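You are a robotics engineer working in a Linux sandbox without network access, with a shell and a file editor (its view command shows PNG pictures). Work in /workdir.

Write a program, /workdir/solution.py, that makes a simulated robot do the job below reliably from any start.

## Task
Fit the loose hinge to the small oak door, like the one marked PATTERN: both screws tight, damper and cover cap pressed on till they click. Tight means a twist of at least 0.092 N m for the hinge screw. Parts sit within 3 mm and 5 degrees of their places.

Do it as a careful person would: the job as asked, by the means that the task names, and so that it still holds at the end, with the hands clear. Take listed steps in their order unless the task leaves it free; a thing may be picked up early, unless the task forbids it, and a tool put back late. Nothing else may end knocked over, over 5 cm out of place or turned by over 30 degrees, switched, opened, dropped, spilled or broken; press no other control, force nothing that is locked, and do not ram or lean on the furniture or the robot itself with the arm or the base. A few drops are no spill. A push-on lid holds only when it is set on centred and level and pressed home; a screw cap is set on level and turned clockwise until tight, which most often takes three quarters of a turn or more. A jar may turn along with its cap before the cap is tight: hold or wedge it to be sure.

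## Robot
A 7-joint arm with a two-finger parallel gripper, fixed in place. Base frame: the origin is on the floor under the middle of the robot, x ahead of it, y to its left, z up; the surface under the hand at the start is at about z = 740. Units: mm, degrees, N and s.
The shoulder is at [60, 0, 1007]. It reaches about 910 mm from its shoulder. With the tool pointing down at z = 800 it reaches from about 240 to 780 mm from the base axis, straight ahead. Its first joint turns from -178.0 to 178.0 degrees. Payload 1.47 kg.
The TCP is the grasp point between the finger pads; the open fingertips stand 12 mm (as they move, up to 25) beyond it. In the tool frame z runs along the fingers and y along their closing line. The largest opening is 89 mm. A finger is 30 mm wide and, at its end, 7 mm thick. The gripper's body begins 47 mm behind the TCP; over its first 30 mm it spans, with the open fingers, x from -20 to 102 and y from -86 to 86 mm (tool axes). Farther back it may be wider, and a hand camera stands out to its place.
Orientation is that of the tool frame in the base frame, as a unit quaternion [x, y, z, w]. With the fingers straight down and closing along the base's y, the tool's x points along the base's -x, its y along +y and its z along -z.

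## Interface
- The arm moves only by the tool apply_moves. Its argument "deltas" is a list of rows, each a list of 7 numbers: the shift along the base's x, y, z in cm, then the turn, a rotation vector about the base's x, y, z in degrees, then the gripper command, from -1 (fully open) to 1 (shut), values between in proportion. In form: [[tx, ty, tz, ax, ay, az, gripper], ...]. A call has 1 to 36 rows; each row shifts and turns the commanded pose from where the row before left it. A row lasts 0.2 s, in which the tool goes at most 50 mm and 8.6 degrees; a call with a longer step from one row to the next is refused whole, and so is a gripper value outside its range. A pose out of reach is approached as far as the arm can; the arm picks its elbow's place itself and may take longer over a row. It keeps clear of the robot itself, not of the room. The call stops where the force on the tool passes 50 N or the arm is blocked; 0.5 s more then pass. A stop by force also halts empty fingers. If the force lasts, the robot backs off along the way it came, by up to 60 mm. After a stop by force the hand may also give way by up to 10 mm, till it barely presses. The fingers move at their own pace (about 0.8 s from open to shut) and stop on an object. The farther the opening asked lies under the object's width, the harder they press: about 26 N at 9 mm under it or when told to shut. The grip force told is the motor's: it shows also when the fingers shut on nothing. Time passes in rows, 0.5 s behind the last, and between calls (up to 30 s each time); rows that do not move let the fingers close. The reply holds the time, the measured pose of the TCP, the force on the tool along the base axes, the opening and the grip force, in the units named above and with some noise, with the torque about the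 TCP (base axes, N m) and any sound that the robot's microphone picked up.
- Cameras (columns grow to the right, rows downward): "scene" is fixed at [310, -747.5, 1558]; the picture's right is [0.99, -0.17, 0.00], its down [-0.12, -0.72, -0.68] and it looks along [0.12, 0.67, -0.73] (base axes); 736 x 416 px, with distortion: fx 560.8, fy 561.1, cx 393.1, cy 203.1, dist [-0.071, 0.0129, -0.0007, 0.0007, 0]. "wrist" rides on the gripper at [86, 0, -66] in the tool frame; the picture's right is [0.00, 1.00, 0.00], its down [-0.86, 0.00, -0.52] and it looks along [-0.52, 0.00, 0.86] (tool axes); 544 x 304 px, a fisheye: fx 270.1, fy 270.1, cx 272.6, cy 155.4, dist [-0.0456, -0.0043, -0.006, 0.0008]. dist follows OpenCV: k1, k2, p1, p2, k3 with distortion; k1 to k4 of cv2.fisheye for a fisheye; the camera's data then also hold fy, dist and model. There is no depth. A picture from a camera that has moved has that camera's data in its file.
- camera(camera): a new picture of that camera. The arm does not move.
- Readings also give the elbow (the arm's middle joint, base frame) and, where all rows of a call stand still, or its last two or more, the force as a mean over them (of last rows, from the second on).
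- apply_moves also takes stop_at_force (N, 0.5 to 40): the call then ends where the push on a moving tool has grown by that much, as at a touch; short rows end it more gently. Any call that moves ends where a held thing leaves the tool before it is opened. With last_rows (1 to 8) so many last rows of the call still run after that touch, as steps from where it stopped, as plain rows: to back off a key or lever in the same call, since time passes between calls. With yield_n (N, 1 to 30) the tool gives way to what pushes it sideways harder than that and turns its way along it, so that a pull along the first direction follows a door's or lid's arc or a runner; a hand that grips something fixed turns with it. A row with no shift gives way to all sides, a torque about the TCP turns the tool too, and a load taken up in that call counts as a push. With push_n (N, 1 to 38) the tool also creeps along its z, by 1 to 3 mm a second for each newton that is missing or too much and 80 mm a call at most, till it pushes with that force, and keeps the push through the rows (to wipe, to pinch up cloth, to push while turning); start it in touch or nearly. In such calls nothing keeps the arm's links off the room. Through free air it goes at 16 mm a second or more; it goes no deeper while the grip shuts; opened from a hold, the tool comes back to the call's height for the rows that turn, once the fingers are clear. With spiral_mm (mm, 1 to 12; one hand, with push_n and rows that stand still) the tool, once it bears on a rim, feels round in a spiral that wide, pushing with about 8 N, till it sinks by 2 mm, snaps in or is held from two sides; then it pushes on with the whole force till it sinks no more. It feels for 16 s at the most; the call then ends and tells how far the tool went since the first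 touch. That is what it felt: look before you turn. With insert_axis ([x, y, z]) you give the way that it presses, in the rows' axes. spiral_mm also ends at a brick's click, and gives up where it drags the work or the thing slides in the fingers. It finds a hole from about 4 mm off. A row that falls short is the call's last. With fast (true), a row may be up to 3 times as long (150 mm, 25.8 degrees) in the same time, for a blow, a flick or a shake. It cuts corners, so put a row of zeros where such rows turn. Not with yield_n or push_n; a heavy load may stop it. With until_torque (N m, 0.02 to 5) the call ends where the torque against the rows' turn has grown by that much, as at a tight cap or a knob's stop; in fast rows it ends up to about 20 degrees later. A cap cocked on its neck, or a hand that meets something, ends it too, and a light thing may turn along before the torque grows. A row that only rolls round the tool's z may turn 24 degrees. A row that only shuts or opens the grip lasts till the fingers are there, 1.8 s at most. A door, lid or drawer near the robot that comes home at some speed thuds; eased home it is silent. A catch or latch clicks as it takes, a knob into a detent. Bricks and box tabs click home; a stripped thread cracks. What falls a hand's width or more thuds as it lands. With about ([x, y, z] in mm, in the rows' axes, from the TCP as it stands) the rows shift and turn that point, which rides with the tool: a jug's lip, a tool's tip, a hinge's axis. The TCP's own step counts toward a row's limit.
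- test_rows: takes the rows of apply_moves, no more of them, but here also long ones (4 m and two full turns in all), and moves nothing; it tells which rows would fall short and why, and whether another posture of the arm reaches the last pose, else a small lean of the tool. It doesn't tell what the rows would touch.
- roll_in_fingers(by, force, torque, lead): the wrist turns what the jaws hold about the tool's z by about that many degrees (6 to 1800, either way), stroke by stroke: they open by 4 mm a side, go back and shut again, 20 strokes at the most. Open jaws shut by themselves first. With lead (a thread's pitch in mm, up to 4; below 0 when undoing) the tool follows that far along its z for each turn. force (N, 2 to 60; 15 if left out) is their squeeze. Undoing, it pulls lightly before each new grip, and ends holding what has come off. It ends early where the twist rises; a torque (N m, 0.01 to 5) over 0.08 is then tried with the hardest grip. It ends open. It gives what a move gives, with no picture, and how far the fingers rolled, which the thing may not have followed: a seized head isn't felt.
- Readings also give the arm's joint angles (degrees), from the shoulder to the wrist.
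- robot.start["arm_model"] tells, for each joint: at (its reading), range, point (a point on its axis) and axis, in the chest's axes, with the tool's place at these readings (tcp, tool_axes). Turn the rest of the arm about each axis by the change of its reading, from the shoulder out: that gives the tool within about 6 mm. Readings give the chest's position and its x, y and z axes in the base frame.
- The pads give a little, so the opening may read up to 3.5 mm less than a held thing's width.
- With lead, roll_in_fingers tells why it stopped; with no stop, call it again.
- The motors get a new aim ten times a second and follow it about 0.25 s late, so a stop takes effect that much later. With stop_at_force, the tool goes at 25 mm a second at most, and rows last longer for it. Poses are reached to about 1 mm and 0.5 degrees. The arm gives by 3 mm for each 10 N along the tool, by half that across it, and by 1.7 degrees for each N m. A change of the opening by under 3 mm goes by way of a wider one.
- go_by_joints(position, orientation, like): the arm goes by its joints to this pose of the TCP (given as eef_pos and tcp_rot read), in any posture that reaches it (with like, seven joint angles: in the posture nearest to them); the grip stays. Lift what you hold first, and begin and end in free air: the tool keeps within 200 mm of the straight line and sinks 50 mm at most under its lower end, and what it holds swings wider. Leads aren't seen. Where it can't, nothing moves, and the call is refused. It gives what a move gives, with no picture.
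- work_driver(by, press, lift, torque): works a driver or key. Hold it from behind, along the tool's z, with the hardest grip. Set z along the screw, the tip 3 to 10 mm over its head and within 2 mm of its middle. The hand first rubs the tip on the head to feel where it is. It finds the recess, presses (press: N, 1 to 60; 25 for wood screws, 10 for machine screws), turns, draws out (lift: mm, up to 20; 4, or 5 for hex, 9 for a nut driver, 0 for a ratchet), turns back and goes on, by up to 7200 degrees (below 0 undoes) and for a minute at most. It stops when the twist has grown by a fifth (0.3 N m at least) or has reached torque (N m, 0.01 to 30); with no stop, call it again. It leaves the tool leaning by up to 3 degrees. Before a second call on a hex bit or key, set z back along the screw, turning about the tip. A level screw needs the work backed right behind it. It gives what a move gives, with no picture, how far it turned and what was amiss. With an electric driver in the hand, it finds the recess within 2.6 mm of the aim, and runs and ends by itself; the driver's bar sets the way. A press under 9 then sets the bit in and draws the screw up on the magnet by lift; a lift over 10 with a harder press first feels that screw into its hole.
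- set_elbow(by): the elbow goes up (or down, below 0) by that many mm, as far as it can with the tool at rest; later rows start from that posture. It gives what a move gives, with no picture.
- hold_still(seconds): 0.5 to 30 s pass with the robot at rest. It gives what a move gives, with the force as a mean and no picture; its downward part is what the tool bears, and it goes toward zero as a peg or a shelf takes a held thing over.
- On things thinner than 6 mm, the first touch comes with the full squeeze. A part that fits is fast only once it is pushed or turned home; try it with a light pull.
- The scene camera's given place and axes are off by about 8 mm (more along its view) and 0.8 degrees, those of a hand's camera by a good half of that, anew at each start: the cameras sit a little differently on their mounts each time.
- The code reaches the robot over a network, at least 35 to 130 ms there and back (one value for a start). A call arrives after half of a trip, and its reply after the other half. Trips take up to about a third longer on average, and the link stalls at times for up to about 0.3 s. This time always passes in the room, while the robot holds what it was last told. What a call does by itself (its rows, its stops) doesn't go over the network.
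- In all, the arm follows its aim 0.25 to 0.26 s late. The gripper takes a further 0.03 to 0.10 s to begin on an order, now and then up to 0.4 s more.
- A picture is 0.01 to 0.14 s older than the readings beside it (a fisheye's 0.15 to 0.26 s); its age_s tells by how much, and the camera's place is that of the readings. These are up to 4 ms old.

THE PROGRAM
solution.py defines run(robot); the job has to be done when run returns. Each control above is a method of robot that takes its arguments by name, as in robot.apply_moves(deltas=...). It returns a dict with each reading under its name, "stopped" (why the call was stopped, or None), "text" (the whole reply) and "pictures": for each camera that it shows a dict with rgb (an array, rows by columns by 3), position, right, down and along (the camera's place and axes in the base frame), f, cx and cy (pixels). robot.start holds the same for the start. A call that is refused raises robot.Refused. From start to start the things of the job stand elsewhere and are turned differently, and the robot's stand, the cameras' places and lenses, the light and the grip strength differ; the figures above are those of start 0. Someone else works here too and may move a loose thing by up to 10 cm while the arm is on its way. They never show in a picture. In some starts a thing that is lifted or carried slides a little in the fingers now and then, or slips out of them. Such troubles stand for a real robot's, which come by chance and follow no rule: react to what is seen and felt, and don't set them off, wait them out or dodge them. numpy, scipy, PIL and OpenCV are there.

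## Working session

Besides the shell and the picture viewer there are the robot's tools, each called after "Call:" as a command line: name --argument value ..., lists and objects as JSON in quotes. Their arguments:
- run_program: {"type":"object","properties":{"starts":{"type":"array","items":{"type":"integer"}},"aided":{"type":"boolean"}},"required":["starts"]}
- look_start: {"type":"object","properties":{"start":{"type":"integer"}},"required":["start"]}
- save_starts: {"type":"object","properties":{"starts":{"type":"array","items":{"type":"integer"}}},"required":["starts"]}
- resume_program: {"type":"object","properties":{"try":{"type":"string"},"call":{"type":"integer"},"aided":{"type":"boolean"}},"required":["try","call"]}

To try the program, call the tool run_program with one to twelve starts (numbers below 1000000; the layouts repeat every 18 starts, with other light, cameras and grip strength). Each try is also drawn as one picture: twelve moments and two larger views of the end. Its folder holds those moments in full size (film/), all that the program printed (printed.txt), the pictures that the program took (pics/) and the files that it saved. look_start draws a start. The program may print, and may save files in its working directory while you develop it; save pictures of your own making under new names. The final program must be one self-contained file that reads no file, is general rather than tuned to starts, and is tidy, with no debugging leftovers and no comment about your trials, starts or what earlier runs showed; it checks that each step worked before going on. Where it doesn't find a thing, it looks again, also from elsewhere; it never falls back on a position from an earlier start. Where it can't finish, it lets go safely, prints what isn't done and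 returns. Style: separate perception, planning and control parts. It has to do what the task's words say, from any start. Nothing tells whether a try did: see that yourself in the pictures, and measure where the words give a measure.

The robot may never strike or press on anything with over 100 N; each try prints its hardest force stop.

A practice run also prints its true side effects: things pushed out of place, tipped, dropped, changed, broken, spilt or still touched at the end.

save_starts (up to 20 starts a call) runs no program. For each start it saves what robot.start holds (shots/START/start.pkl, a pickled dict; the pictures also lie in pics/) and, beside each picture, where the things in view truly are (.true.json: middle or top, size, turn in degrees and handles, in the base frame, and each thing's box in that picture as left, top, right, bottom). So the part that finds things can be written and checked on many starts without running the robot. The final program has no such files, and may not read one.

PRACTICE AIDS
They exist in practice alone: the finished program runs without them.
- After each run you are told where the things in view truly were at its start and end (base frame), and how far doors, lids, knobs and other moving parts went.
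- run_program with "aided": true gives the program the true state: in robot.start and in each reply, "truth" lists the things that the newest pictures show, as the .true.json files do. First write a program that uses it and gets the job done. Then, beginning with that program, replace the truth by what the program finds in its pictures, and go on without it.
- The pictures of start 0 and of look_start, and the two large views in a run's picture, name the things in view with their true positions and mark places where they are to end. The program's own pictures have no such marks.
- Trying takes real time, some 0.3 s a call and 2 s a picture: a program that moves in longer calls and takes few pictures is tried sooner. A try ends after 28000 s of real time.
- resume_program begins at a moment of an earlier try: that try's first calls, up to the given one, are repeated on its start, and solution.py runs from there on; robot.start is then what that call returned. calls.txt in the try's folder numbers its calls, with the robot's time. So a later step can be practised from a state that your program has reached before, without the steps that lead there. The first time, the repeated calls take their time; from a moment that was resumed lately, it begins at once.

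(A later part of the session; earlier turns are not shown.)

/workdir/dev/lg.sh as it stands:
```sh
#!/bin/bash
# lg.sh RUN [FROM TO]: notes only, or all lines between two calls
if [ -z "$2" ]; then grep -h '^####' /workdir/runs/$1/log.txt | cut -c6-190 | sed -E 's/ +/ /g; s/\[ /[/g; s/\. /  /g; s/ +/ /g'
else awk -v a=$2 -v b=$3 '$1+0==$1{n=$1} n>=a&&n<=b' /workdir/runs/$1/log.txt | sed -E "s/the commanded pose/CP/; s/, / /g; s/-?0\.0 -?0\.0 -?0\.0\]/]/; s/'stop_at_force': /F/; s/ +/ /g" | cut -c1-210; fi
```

```bash
cd /workdir && dev/lg.sh 050_start57 297 395 | cut -c1-175 | grep -v '####.*lower'
```

```text
298 598.8 apply 17 [-0.4 0.9 -66.0 ] {F6} -> [31.9 -124.1 142.9] hd -69 F [-0.2 -0.3 -1.9] Mz -0.01 gap 45.0 q [33 66 -4 50 -12 21 22] 
299 599.9 apply 1 [0.0 0.0 0.0 ] -> [31.9 -124.1 143.0] hd -69 F [0.19 -0.11 0.01] Mz -0.03 gap 26.6 q [33 66 -4 50 -12 21 22] 
300 601.1 apply 3 [0.0 0.0 12.0 ] -> [31.8 -123.8 155.6] hd -69 F [0.4 -0.4 0.0] Mz 0.01 gap 26.6 q [33 64 -3 50 -12 22 21] 
301 602.2 apply 3 [0.0 0.0 54.0 ] -> [33.6 -123.3 208.6] hd -69 F [-0.8 -0.2 -1.4] Mz -0.01 gap 26.6 q [33 61 -2 47 -11 28 20] 
302 603.8 apply 5 [5.0 -13.1 -0.2 ] {F3} -> [18.7 -128.3 208.2] hd -69 F [0.0 -0.7 0.0] Mz 0.0 gap 26.6 q [31 60 -2 50 -11 26 18] 
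303 608.4 apply 19 [-153.6 -18.5 -23.8 4.1 5.0 58.7] -> [1.2 24.3 185.1] hd -10 F [0.2 -0.6 -1.0] Mz 0.01 gap 26.6 q [-11 48 52 90 3 29 -62] 
304 609.1 apply 1 [0.0 0.0 0.0 ] -> [1.3 24.2 185.0] hd -10 F [0.5 -0.1 -0.5] Mz 0.02 gap 26.6 q [-11 48 52 90 3 29 -61] 
#### [305] shows screwdriver True 0.46 mid [ 7.3 23.1 134.9] true [ 7.8 22.8 135.2] yaw 59 tilt 0
306 610.2 apply 2 [0.0 0.0 -5.9 ] {F6} -> [1.3 24.1 179.6] hd -10 F [0.0 0.3 -0.3] Mz -0.03 gap 26.6 q [-11 48 52 90 3 28 -62] 
307 613.7 apply 22 [-0.5 -0.7 -12.6 0.1 -0.0 0.0] {F4} -> [0.7 25.3 174.3] hd -10 F [0.0 0.4 1.1] Mz -0.01 gap 26.6 q [-11 48 52 91 3 28 -62] ['stopped in row 15: force r']
308 619.3 apply 25 [-5.1 7.3 -3.5 -0.0 -0.0 -90.0] {'until_torque': 0.25} -> [7.7 30.9 172.9] hd -100 F [1.2 -1.1 1.6] Mz -0.01 gap 26.6 q [88 58 -63 91 19 28 49] 
309 622.8 apply 15 [5.1 -7.3 9.3 -0.0 0.0 90.0] -> [1.4 26.1 179.9] hd -10 F [0.3 0.5 -0.7] Mz -0.01 gap 26.6 q [-9 46 49 91 9 28 -66] 
310 623.6 apply 1 [0.0 0.0 -1.0 ] {F6} -> [0.6 25.8 178.3] hd -10 F [0.3 -0.4 -1.0] Mz 0.0 gap 26.6 q [-9 46 49 91 9 28 -66] 
311 627.3 apply 21 [0.3 -0.4 -12.0 -0.2 0.0 0.1] {F4} -> [0.1 25.0 173.3] hd -10 F [-0.3 1.0 1.3] Mz -0.01 gap 26.6 q [-9 47 49 91 9 27 -66] ['stopped in row 16: force r']
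312 632.9 apply 25 [-5.1 7.3 -3.5 0.0 -0.0 -90.0] {'until_torque': 0.25} -> [8.0 30.3 172.7] hd -100 F [1.8 -0.1 2.9] Mz 0.03 gap 26.6 q [88 59 -64 90 22 29 47] 
313 636.5 apply 15 [5.1 -7.3 10.3 -0.0 0.0 90.0] -> [-0.0 25.8 180.6] hd -10 F [-0.5 0.1 -2.1] Mz -0.03 gap 26.6 q [-6 44 44 91 17 29 -70] 
314 637.3 apply 1 [0.0 0.0 -1.0 ] {F6} -> [0.7 25.0 179.1] hd -10 F [0.8 -0.7 -0.7] Mz 0.0 gap 26.6 q [-5 44 44 90 16 29 -70] 
315 640.6 apply 21 [-0.1 -0.4 -12.4 0.1 -0.0 0.1] {F4} -> [0.4 25.3 172.8] hd -10 F [0.8 0.3 1.0] Mz -0.02 gap 26.6 q [-6 44 44 91 16 28 -71] ['stopped in row 14: force r']
316 646.2 apply 25 [-5.1 7.3 -3.5 0.0 0.0 -90.0] {'until_torque': 0.25} -> [7.6 31.0 172.4] hd -100 F [0.4 1.6 2.3] Mz 0.02 gap 26.6 q [90 61 -66 90 27 30 44] 
317 649.7 apply 15 [5.1 -7.3 10.8 -0.0 -0.0 90.0] -> [0.4 26.3 180.3] hd -10 F [-0.6 0.7 -1.1] Mz 0.04 gap 26.6 q [-2 41 38 90 24 30 -75] 
318 650.5 apply 1 [0.0 0.0 -1.0 ] {F6} -> [0.5 25.7 179.1] hd -10 F [0.0 0.8 -0.6] Mz 0.02 gap 26.6 q [-2 41 38 90 24 30 -75] 
319 654.5 apply 21 [0.3 -0.3 -12.4 -0.1 0.0 -0.1] {F4} -> [-0.0 25.4 172.6] hd -10 F [1.2 0.0 0.9] Mz 0.0 gap 26.6 q [-2 42 38 90 24 30 -76] ['stopped in row 18: force r']
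320 660.1 apply 25 [-5.1 7.3 -3.5 0.0 0.0 -90.0] {'until_torque': 0.25} -> [7.9 30.8 172.2] hd -100 F [-0.7 0.6 3.7] Mz -0.02 gap 26.6 q [90 62 -68 90 30 31 42] 
321 663.6 apply 15 [5.1 -7.3 11.0 -0.0 -0.0 90.0] -> [0.7 26.4 180.6] hd -10 F [-0.2 0.6 -0.6] Mz 0.02 gap 26.6 q [4 39 31 90 32 32 -80] 
322 664.4 apply 1 [0.0 0.0 -1.0 ] {F6} -> [-0.2 26.5 179.4] hd -10 F [0.8 0.1 -1.0] Mz 0.05 gap 26.6 q [4 39 31 90 33 32 -80] 
323 666.5 apply 22 [0.7 0.0 -12.5 0.0 0.0 0.1] {F4} -> [-0.2 26.4 178.9] hd -10 F [0.5 -0.6 0.4] Mz -0.01 gap 26.6 q [4 39 31 90 33 32 -80] ['stopped in row 8: force ro']
324 667.3 apply 1 [0.7 0.0 -0.2 0.0 0.0 0.1] {F6} -> [-0.2 24.7 178.3] hd -10 F [-1.4 0.3 -0.5] Mz 0.0 gap 26.6 q [4 40 31 89 32 33 -80] 
325 669.4 apply 21 [-0.2 0.0 -12.0 0.0 -0.0 -0.2] {F4} -> [-0.0 25.0 178.5] hd -10 F [0.8 0.8 0.9] Mz 0.01 gap 26.6 q [4 39 31 89 32 32 -80] ['stopped in row 8: force ro']
326 670.1 apply 1 [0.0 0.0 0.6 ] -> [-1.0 25.6 178.6] hd -10 F [-0.3 -0.4 -0.4] Mz -0.01 gap 26.6 q [4 39 31 90 32 32 -80] 
327 670.9 apply 1 [0.2 -0.5 0.0 0.0 -0.0 -0.1] {F6} -> [-1.4 24.5 178.8] hd -10 F [0.2 -0.8 -1.1] Mz 0.02 gap 26.6 q [4 39 31 89 32 32 -80] 
328 673.4 apply 21 [-0.1 0.4 -12.2 0.0 0.0 0.1] {F4} -> [-1.2 25.6 176.1] hd -10 F [-0.3 -1.5 -0.1] Mz 0.02 gap 26.6 q [4 39 31 90 32 32 -80] ['stopped in row 10: force r']
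329 679.0 apply 25 [-5.1 7.3 -3.5 0.0 0.0 -90.0] {'until_torque': 0.25} -> [7.7 31.4 175.3] hd -100 F [-0.2 -0.4 3.4] Mz 0.17 gap 26.6 q [90 62 -68 90 31 32 41] 
330 682.3 apply 14 [5.1 -7.3 7.5 -0.0 -0.0 90.0] -> [1.1 26.9 180.6] hd -10 F [0.3 0.7 -0.3] Mz -0.04 gap 26.6 q [8 38 26 89 37 34 -82] 
331 683.1 apply 1 [-0.3 1.3 -1.0 ] {F6} -> [0.6 25.8 179.3] hd -10 F [-0.4 -1.2 0.1] Mz -0.03 gap 26.6 q [7 38 26 89 37 33 -82] 
332 685.1 apply 21 [0.4 0.0 -12.5 -0.1 0.1 0.1] {F4} -> [-0.0 25.6 178.5] hd -10 F [-0.4 -1.2 -0.2] Mz 0.04 gap 26.6 q [8 38 26 89 37 33 -82] ['stopped in row 7: force ro']
333 685.8 apply 1 [0.0 0.0 0.4 ] -> [1.3 25.7 179.6] hd -10 F [0.3 -1.5 -0.3] Mz 0.04 gap 26.6 q [8 38 26 89 37 33 -82] 
334 686.7 apply 1 [-0.6 -1.5 0.0 -0.0 0.1 0.0] {F6} -> [-0.3 26.7 178.8] hd -10 F [0.3 0.0 -1.1] Mz -0.01 gap 26.6 q [7 38 27 90 37 33 -83] 
335 689.3 apply 21 [0.4 -0.3 -12.2 -0.0 0.1 0.0] {F4} -> [-0.2 25.2 177.4] hd -10 F [-0.2 0.1 0.4] Mz 0.02 gap 26.6 q [8 38 26 89 37 34 -82] ['stopped in row 10: force r']
336 691.2 apply 6 [-67.7 1.1 15.0 ] -> [-0.7 90.5 191.8] hd -10 F [-0.5 0.9 -0.6] Mz 0.02 gap 26.6 q [4 27 31 104 44 29 -85] 
337 691.9 apply 1 [0.0 0.0 0.0 ] -> [-0.0 91.4 191.6] hd -10 F [-0.05 -0.04 -0.77] Mz 0.03 gap 26.6 q [4 27 31 104 44 29 -85] 
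339 695.1 apply 29 [-1.1 0.1 -54.6 0.2 -0.2 -0.1] {F3} -> [0.5 93.6 173.7] hd -10 F [-0.2 -0.7 0.5] Mz 0.0 gap 26.6 q [4 29 32 105 46 26 -88] ['stopped in row 13: force r']
#### [339] hold screwdriver change [ 0.5 -4.6 -6.1 0. -0. -2. ] mid [ 7.4 90.9 135.3] true [ 5.8 90.8 136.2] yaw 58 tilt 1
340 696.4 apply 1 [0.0 0.0 10.0 ] -> [0.8 94.3 182.7] hd -10 F [-0.8 -0.8 -0.8] Mz 0.0 gap 26.6 q [4 28 32 105 45 28 -87] 
341 698.0 apply 5 [69.0 -0.1 7.7 -2.0 0.4 0.0] -> [0.2 26.4 190.7] hd -10 F [-0.1 0.4 -1.3] Mz 0.0 gap 26.6 q [8 37 25 88 34 35 -78] 
342 699.0 apply 2 [0.0 0.0 -5.9 ] {F6} -> [0.6 25.9 185.5] hd -10 F [0.0 -0.3 -0.8] Mz 0.01 gap 26.6 q [8 37 25 88 34 35 -79] 
343 703.0 apply 22 [0.7 -0.2 -12.4 -0.2 0.0 0.0] {F4} -> [-0.1 24.2 180.1] hd -10 F [0.6 -0.2 0.6] Mz -0.03 gap 26.6 q [9 38 25 88 34 35 -78] ['stopped in row 17: force r']
344 708.5 apply 25 [-5.3 6.5 -3.5 0.0 0.0 -90.0] {'until_torque': 0.25} -> [5.7 29.4 179.6] hd -100 F [1.1 -1.3 3.1] Mz -0.03 gap 26.6 q [88 59 -65 89 25 33 44] 
345 712.0 apply 15 [5.3 -6.5 9.9 -0.0 -0.0 90.0] -> [1.2 24.7 186.8] hd -10 F [-0.3 0.0 -0.8] Mz 0.01 gap 26.6 q [11 37 22 87 36 36 -80] 
346 712.8 apply 1 [0.0 0.0 -1.0 ] {F6} -> [0.9 25.0 185.9] hd -10 F [0.0 0.4 -1.3] Mz -0.03 gap 26.6 q [11 37 22 87 36 36 -79] 
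347 716.4 apply 22 [0.2 -0.4 -12.6 ] {F4} -> [0.4 23.8 180.1] hd -10 F [0.4 -0.2 0.4] Mz 0.03 gap 26.6 q [11 38 22 87 36 36 -80] ['stopped in row 15: force r']
348 722.0 apply 25 [-5.3 6.5 -3.5 0.0 0.0 -90.0] {'until_torque': 0.25} -> [5.6 29.3 180.0] hd -100 F [-0.3 -1.3 3.1] Mz 0.0 gap 26.6 q [88 59 -65 88 26 33 43] 
349 725.7 apply 15 [5.3 -6.5 9.9 -0.0 -0.0 90.0] -> [-0.0 24.1 187.1] hd -10 F [0.4 0.4 -0.5] Mz 0.0 gap 26.6 q [12 37 21 87 38 37 -80] 
350 726.4 apply 1 [0.0 0.0 -1.0 ] {F6} -> [-0.1 24.0 185.5] hd -10 F [0.8 -0.5 -1.3] Mz 0.0 gap 26.6 q [12 37 21 87 38 37 -80] 
351 730.0 apply 21 [-0.3 0.1 -12.4 -0.0 -0.1 0.0] {F4} -> [0.5 24.3 180.2] hd -10 F [-0.4 0.0 0.7] Mz -0.01 gap 26.6 q [13 37 19 87 39 37 -82] ['stopped in row 15: force r']
352 735.7 apply 25 [-5.3 6.5 -3.5 0.0 0.0 -90.0] {'until_torque': 0.25} -> [6.1 29.6 180.1] hd -100 F [0.8 -1.2 2.5] Mz -0.01 gap 26.6 q [89 60 -66 88 27 33 42] 
353 739.4 apply 15 [5.3 -6.5 9.8 -0.0 -0.0 90.0] -> [0.4 24.3 186.1] hd -10 F [0.5 -0.3 -0.6] Mz 0.0 gap 26.6 q [15 36 17 87 40 38 -82] 
354 740.2 apply 1 [0.0 0.0 -1.0 ] {F6} -> [0.4 24.3 185.4] hd -10 F [0.8 0.5 -1.7] Mz 0.03 gap 26.6 q [15 36 17 87 40 38 -82] 
355 743.6 apply 21 [-0.1 -0.1 -12.3 0.1 -0.1 0.0] {F4} -> [0.1 25.0 180.7] hd -10 F [-0.2 0.5 0.4] Mz 0.04 gap 26.6 q [14 37 17 87 41 37 -83] ['stopped in row 15: force r']
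356 749.2 apply 25 [-5.3 6.5 -3.5 -0.0 0.0 -90.0] {'until_torque': 0.25} -> [5.9 29.5 180.4] hd -100 F [0.6 -1.4 2.4] Mz -0.03 gap 26.6 q [89 60 -67 88 28 33 42] 
357 752.9 apply 15 [5.3 -6.5 9.3 0.0 -0.0 90.0] -> [0.7 24.4 186.9] hd -10 F [-1.0 -0.2 -0.7] Mz 0.02 gap 26.6 q [17 36 14 87 43 38 -83] 
358 753.6 apply 1 [0.0 0.0 -1.0 ] {F6} -> [0.7 24.5 185.5] hd -10 F [-0.5 0.6 -0.1] Mz -0.01 gap 26.6 q [17 36 14 87 43 38 -83] 
359 756.2 apply 21 [-0.0 -0.3 -12.4 -0.0 0.1 0.0] {F4} -> [0.8 25.0 182.7] hd -10 F [0.0 0.9 1.0] Mz -0.01 gap 26.6 q [17 36 14 87 44 38 -84] ['stopped in row 10: force r']
360 761.8 apply 25 [-5.3 6.5 -3.5 -0.0 0.0 -90.0] {'until_torque': 0.25} -> [6.4 29.9 181.4] hd -100 F [0.8 0.8 2.2] Mz 0.13 gap 26.6 q [89 60 -67 89 29 33 41] 
361 765.3 apply 14 [5.3 -6.5 7.3 0.0 -0.0 90.0] -> [0.1 24.5 187.3] hd -10 F [0.0 -0.1 -0.6] Mz 0.0 gap 26.6 q [18 36 12 86 44 39 -84] 
362 766.0 apply 1 [0.0 0.0 -1.0 ] {F6} -> [0.6 24.6 185.5] hd -10 F [0.2 -0.2 -1.1] Mz 0.0 gap 26.6 q [18 36 12 86 44 39 -84] 
363 768.9 apply 21 [0.0 -0.2 -12.4 0.2 0.0 -0.0] {F4} -> [0.3 24.8 182.0] hd -10 F [-0.4 0.4 0.9] Mz 0.06 gap 26.6 q [18 36 13 87 45 39 -85] ['stopped in row 12: force r']
364 770.6 apply 25 [-5.3 6.5 -3.5 -0.0 0.0 -90.0] {'until_torque': 0.25} -> [1.4 25.8 182.0] hd -18 F [0.6 0.4 1.2] Mz 0.01 gap 26.6 q [21 34 12 92 46 30 -79] ['stopped in row
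365 771.9 apply 4 [0.0 0.0 14.0 ] -> [0.2 25.5 195.7] hd -18 F [0.0 -0.1 -1.2] Mz 0.0 gap 26.6 q [21 32 11 91 45 32 -77] 
#### [365] tight
366 773.4 apply 4 [49.0 -1.2 -0.1 0.0 0.1 6.2] -> [-1.3 -23.6 195.8] hd -12 F [0.4 0.6 -0.8] Mz 0.0 gap 26.6 q [18 44 10 73 40 44 -78] 
367 774.1 apply 1 [0.0 0.0 -4.5 ] {F6} -> [-1.1 -23.5 191.0] hd -12 F [0.4 -0.6 -0.8] Mz 0.03 gap 26.6 q [18 44 11 73 40 43 -78] 
368 774.9 apply 1 [0.0 0.0 0.0 ] -> [-1.1 -23.5 191.4] hd -12 F [0.24 -0.12 -0.49] Mz 0.02 gap 26.6 q [18 44 11 73 40 43 -78] 
#### [369] shows screwdriver True 0.85 mid [ 4.9 -24.3 135. ] true [ 3.7 -24.2 131.2] yaw 55 tilt 0
370 775.7 apply 1 [0.0 0.0 -4.7 ] {F6} -> [-0.6 -23.6 186.7] hd -12 F [0.1 -0.4 -0.4] Mz -0.01 gap 26.6 q [18 44 11 73 40 43 -79] 
371 778.0 apply 24 [-0.2 0.4 -13.6 -0.1 -0.0 -0.1] {F4} -> [0.5 -23.0 185.8] hd -12 F [0.2 0.9 1.6] Mz -0.01 gap 26.6 q [18 44 11 73 40 42 -79] ['stopped in row 9: force ro']
372 778.9 apply 1 [0.0 0.0 1.0 ] -> [0.3 -23.5 187.0] hd -12 F [0.1 0.3 -0.4] Mz 0.02 gap 26.6 q [18 44 10 72 39 43 -78] 
373 781.1 apply 24 [-0.2 -0.1 -13.8 0.1 -0.1 0.0] {F4} -> [0.9 -23.0 185.7] hd -12 F [0.7 0.9 0.2] Mz 0.02 gap 26.6 q [18 45 11 73 40 43 -78] ['stopped in row 8: force ro']
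374 781.8 apply 1 [0.0 0.0 1.1 ] -> [-0.3 -23.7 186.6] hd -12 F [0.2 0.6 -0.5] Mz -0.02 gap 26.6 q [18 44 11 73 40 43 -78] 
375 782.6 apply 1 [0.3 -0.5 0.0 ] {F6} -> [-0.1 -23.5 186.8] hd -12 F [-0.2 0.7 -0.7] Mz -0.01 gap 26.6 q [18 44 11 73 40 43 -78] 
376 784.7 apply 24 [0.0 -0.1 -13.7 0.0 -0.1 -0.0] {F4} -> [0.7 -23.3 185.5] hd -12 F [0.6 1.7 0.8] Mz -0.02 gap 26.6 q [18 44 11 73 40 43 -78] ['stopped in row 8: force ro']
377 785.6 apply 1 [0.0 0.0 1.3 ] -> [-0.1 -22.9 186.5] hd -12 F [0.4 1.1 0.0] Mz -0.01 gap 26.6 q [18 44 11 73 40 42 -79] 
378 786.5 apply 1 [-0.2 1.3 0.0 ] {F6} -> [0.8 -22.8 186.0] hd -12 F [-0.7 0.5 -0.9] Mz 0.02 gap 26.6 q [18 44 11 73 40 42 -78] 
379 788.7 apply 24 [0.3 0.1 -13.3 -0.1 -0.0 -0.1] {F4} -> [0.6 -23.3 185.7] hd -12 F [-0.9 0.5 0.4] Mz -0.01 gap 26.6 q [18 44 11 73 40 43 -78] ['stopped in row 9: force ro']
380 789.5 apply 1 [0.0 0.0 1.1 ] -> [0.3 -23.7 186.0] hd -12 F [-0.2 0.2 -0.6] Mz 0.02 gap 26.6 q [18 45 11 73 40 43 -78] 
381 790.2 apply 1 [-0.9 -1.5 0.0 ] {F6} -> [-0.8 -23.1 186.5] hd -12 F [0.8 0.5 0.4] Mz 0.03 gap 26.6 q [18 44 11 73 40 42 -79] 
382 792.1 apply 24 [-0.4 0.1 -13.5 -0.2 0.0 0.0] {F4} -> [0.4 -22.3 186.4] hd -12 F [0.5 1.1 0.9] Mz -0.03 gap 26.6 q [18 44 11 73 40 42 -78] ['stopped in row 6: force ro']
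383 794.9 apply 11 [-115.8 1.1 12.8 -0.1 0.0 0.0] -> [0.9 94.1 199.2] hd -12 F [0.7 -0.2 -0.4] Mz 0.0 gap 26.6 q [17 23 18 105 48 30 -84] 
384 795.6 apply 1 [0.0 0.0 0.0 ] -> [1.1 94.0 198.9] hd -12 F [0.31 0.2 -0.48] Mz -0.02 gap 26.6 q [17 23 17 104 48 31 -84] 
386 798.7 apply 29 [0.3 -0.2 -55.0 0.1 0.1 0.1] {F3} -> [0.8 93.4 182.7] hd -13 F [0.7 -1.0 1.4] Mz 0.01 gap 26.6 q [16 25 18 105 50 30 -86] ['stopped in row 12: force r']
#### [386] hold screwdriver change [ 0. -1.3 -8.8 0. -0. -1. ] mid [ 6.3 93.1 133.6] true [ 5.8 92.8 134.2] yaw 55 tilt 1
387 800.0 apply 1 [0.0 0.0 10.0 ] -> [0.2 94.1 192.5] hd -12 F [-0.7 -0.7 -1.1] Mz 0.01 gap 26.6 q [17 24 18 105 49 30 -85] 
388 802.7 apply 10 [116.8 0.9 7.6 -1.0 0.2 0.0] -> [2.4 -23.9 201.3] hd -12 F [-0.7 -0.4 -0.7] Mz -0.01 gap 26.6 q [18 44 12 71 36 45 -74] 
389 803.5 apply 1 [0.0 0.0 -4.7 ] {F6} -> [2.2 -23.8 196.3] hd -12 F [0.2 -0.5 -0.4] Mz 0.02 gap 26.6 q [18 44 12 71 36 44 -75] 
390 807.6 apply 25 [-0.1 -0.4 -14.0 0.1 -0.1 -0.0] {F4} -> [1.8 -23.1 189.6] hd -12 F [-0.5 0.7 0.7] Mz 0.0 gap 26.6 q [17 44 13 72 37 43 -76] ['stopped in row 18: force r']
391 813.2 apply 25 [-4.1 5.0 -3.5 -0.0 -0.0 -90.0] {'until_torque': 0.25} -> [6.4 -19.2 188.8] hd -102 F [-0.2 0.4 3.5] Mz -0.01 gap 26.6 q [76 61 -60 74 22 38 46] 
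392 816.9 apply 15 [4.1 -5.0 10.6 0.0 0.0 90.0] -> [1.5 -23.5 196.8] hd -12 F [0.1 0.9 -1.4] Mz -0.02 gap 26.6 q [18 44 11 71 37 44 -76] 
393 817.6 apply 1 [0.0 0.0 -1.0 ] {F6} -> [1.3 -23.5 196.4] hd -12 F [0.3 0.0 -0.2] Mz -0.01 gap 26.6 q [18 44 11 72 37 44 -76] 
394 821.2 apply 25 [0.0 0.0 -14.0 ] {F4} -> [1.9 -23.6 188.9] hd -12 F [-0.5 0.9 0.7] Mz 0.02 gap 26.6 q [18 45 11 72 38 43 -76] ['stopped in row 15: force r']
395 826.7 apply 25 [-4.1 5.0 -3.5 0.0 -0.0 -90.0] {'until_torque': 0.25} -> [7.0 -19.7 188.4] hd -102 F [-1.6 0.5 3.0] Mz -0.03 gap 26.6 q [76 61 -60 73 23 39 46] 
```

```bash
cd /workdir && ls && wc -l src/*.py && ls runs | tail -20
```

```text
Th.npy
a.txt
b.txt
dev
hin.pkl
hm.npz
mont.py
ov.py
pics
pl.py
runs
shots
solution.py
solution_034.py
src
src_old1
src_old2
src_old3
src_old4
src_old5
start0
t.py
t2.py
t3.py
t4.py
t5.py
t6.py
t7.py
  103 src/00_head.py
  195 src/10_shapes.py
  233 src/20_view.py
  184 src/21_parts.py
  107 src/22_scene.py
   17 src/23_hold.py
   76 src/30_kin.py
   34 src/31_plan.py
  128 src/32_grips.py
  202 src/33_planner.py
  107 src/40_arm.py
  267 src/41_worker.py
  204 src/50_job.py
    9 src/90_run.py
 1866 total
043_start53
043_start54
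044_start55
044_start57
044_start58
044_start59
044_start60
044_start61
044_start62
044_start63
044_start64
044_start65
044_start66
044_start74
045_start64
046_start64
047_start64
048_start62
049_start59
050_start57
```

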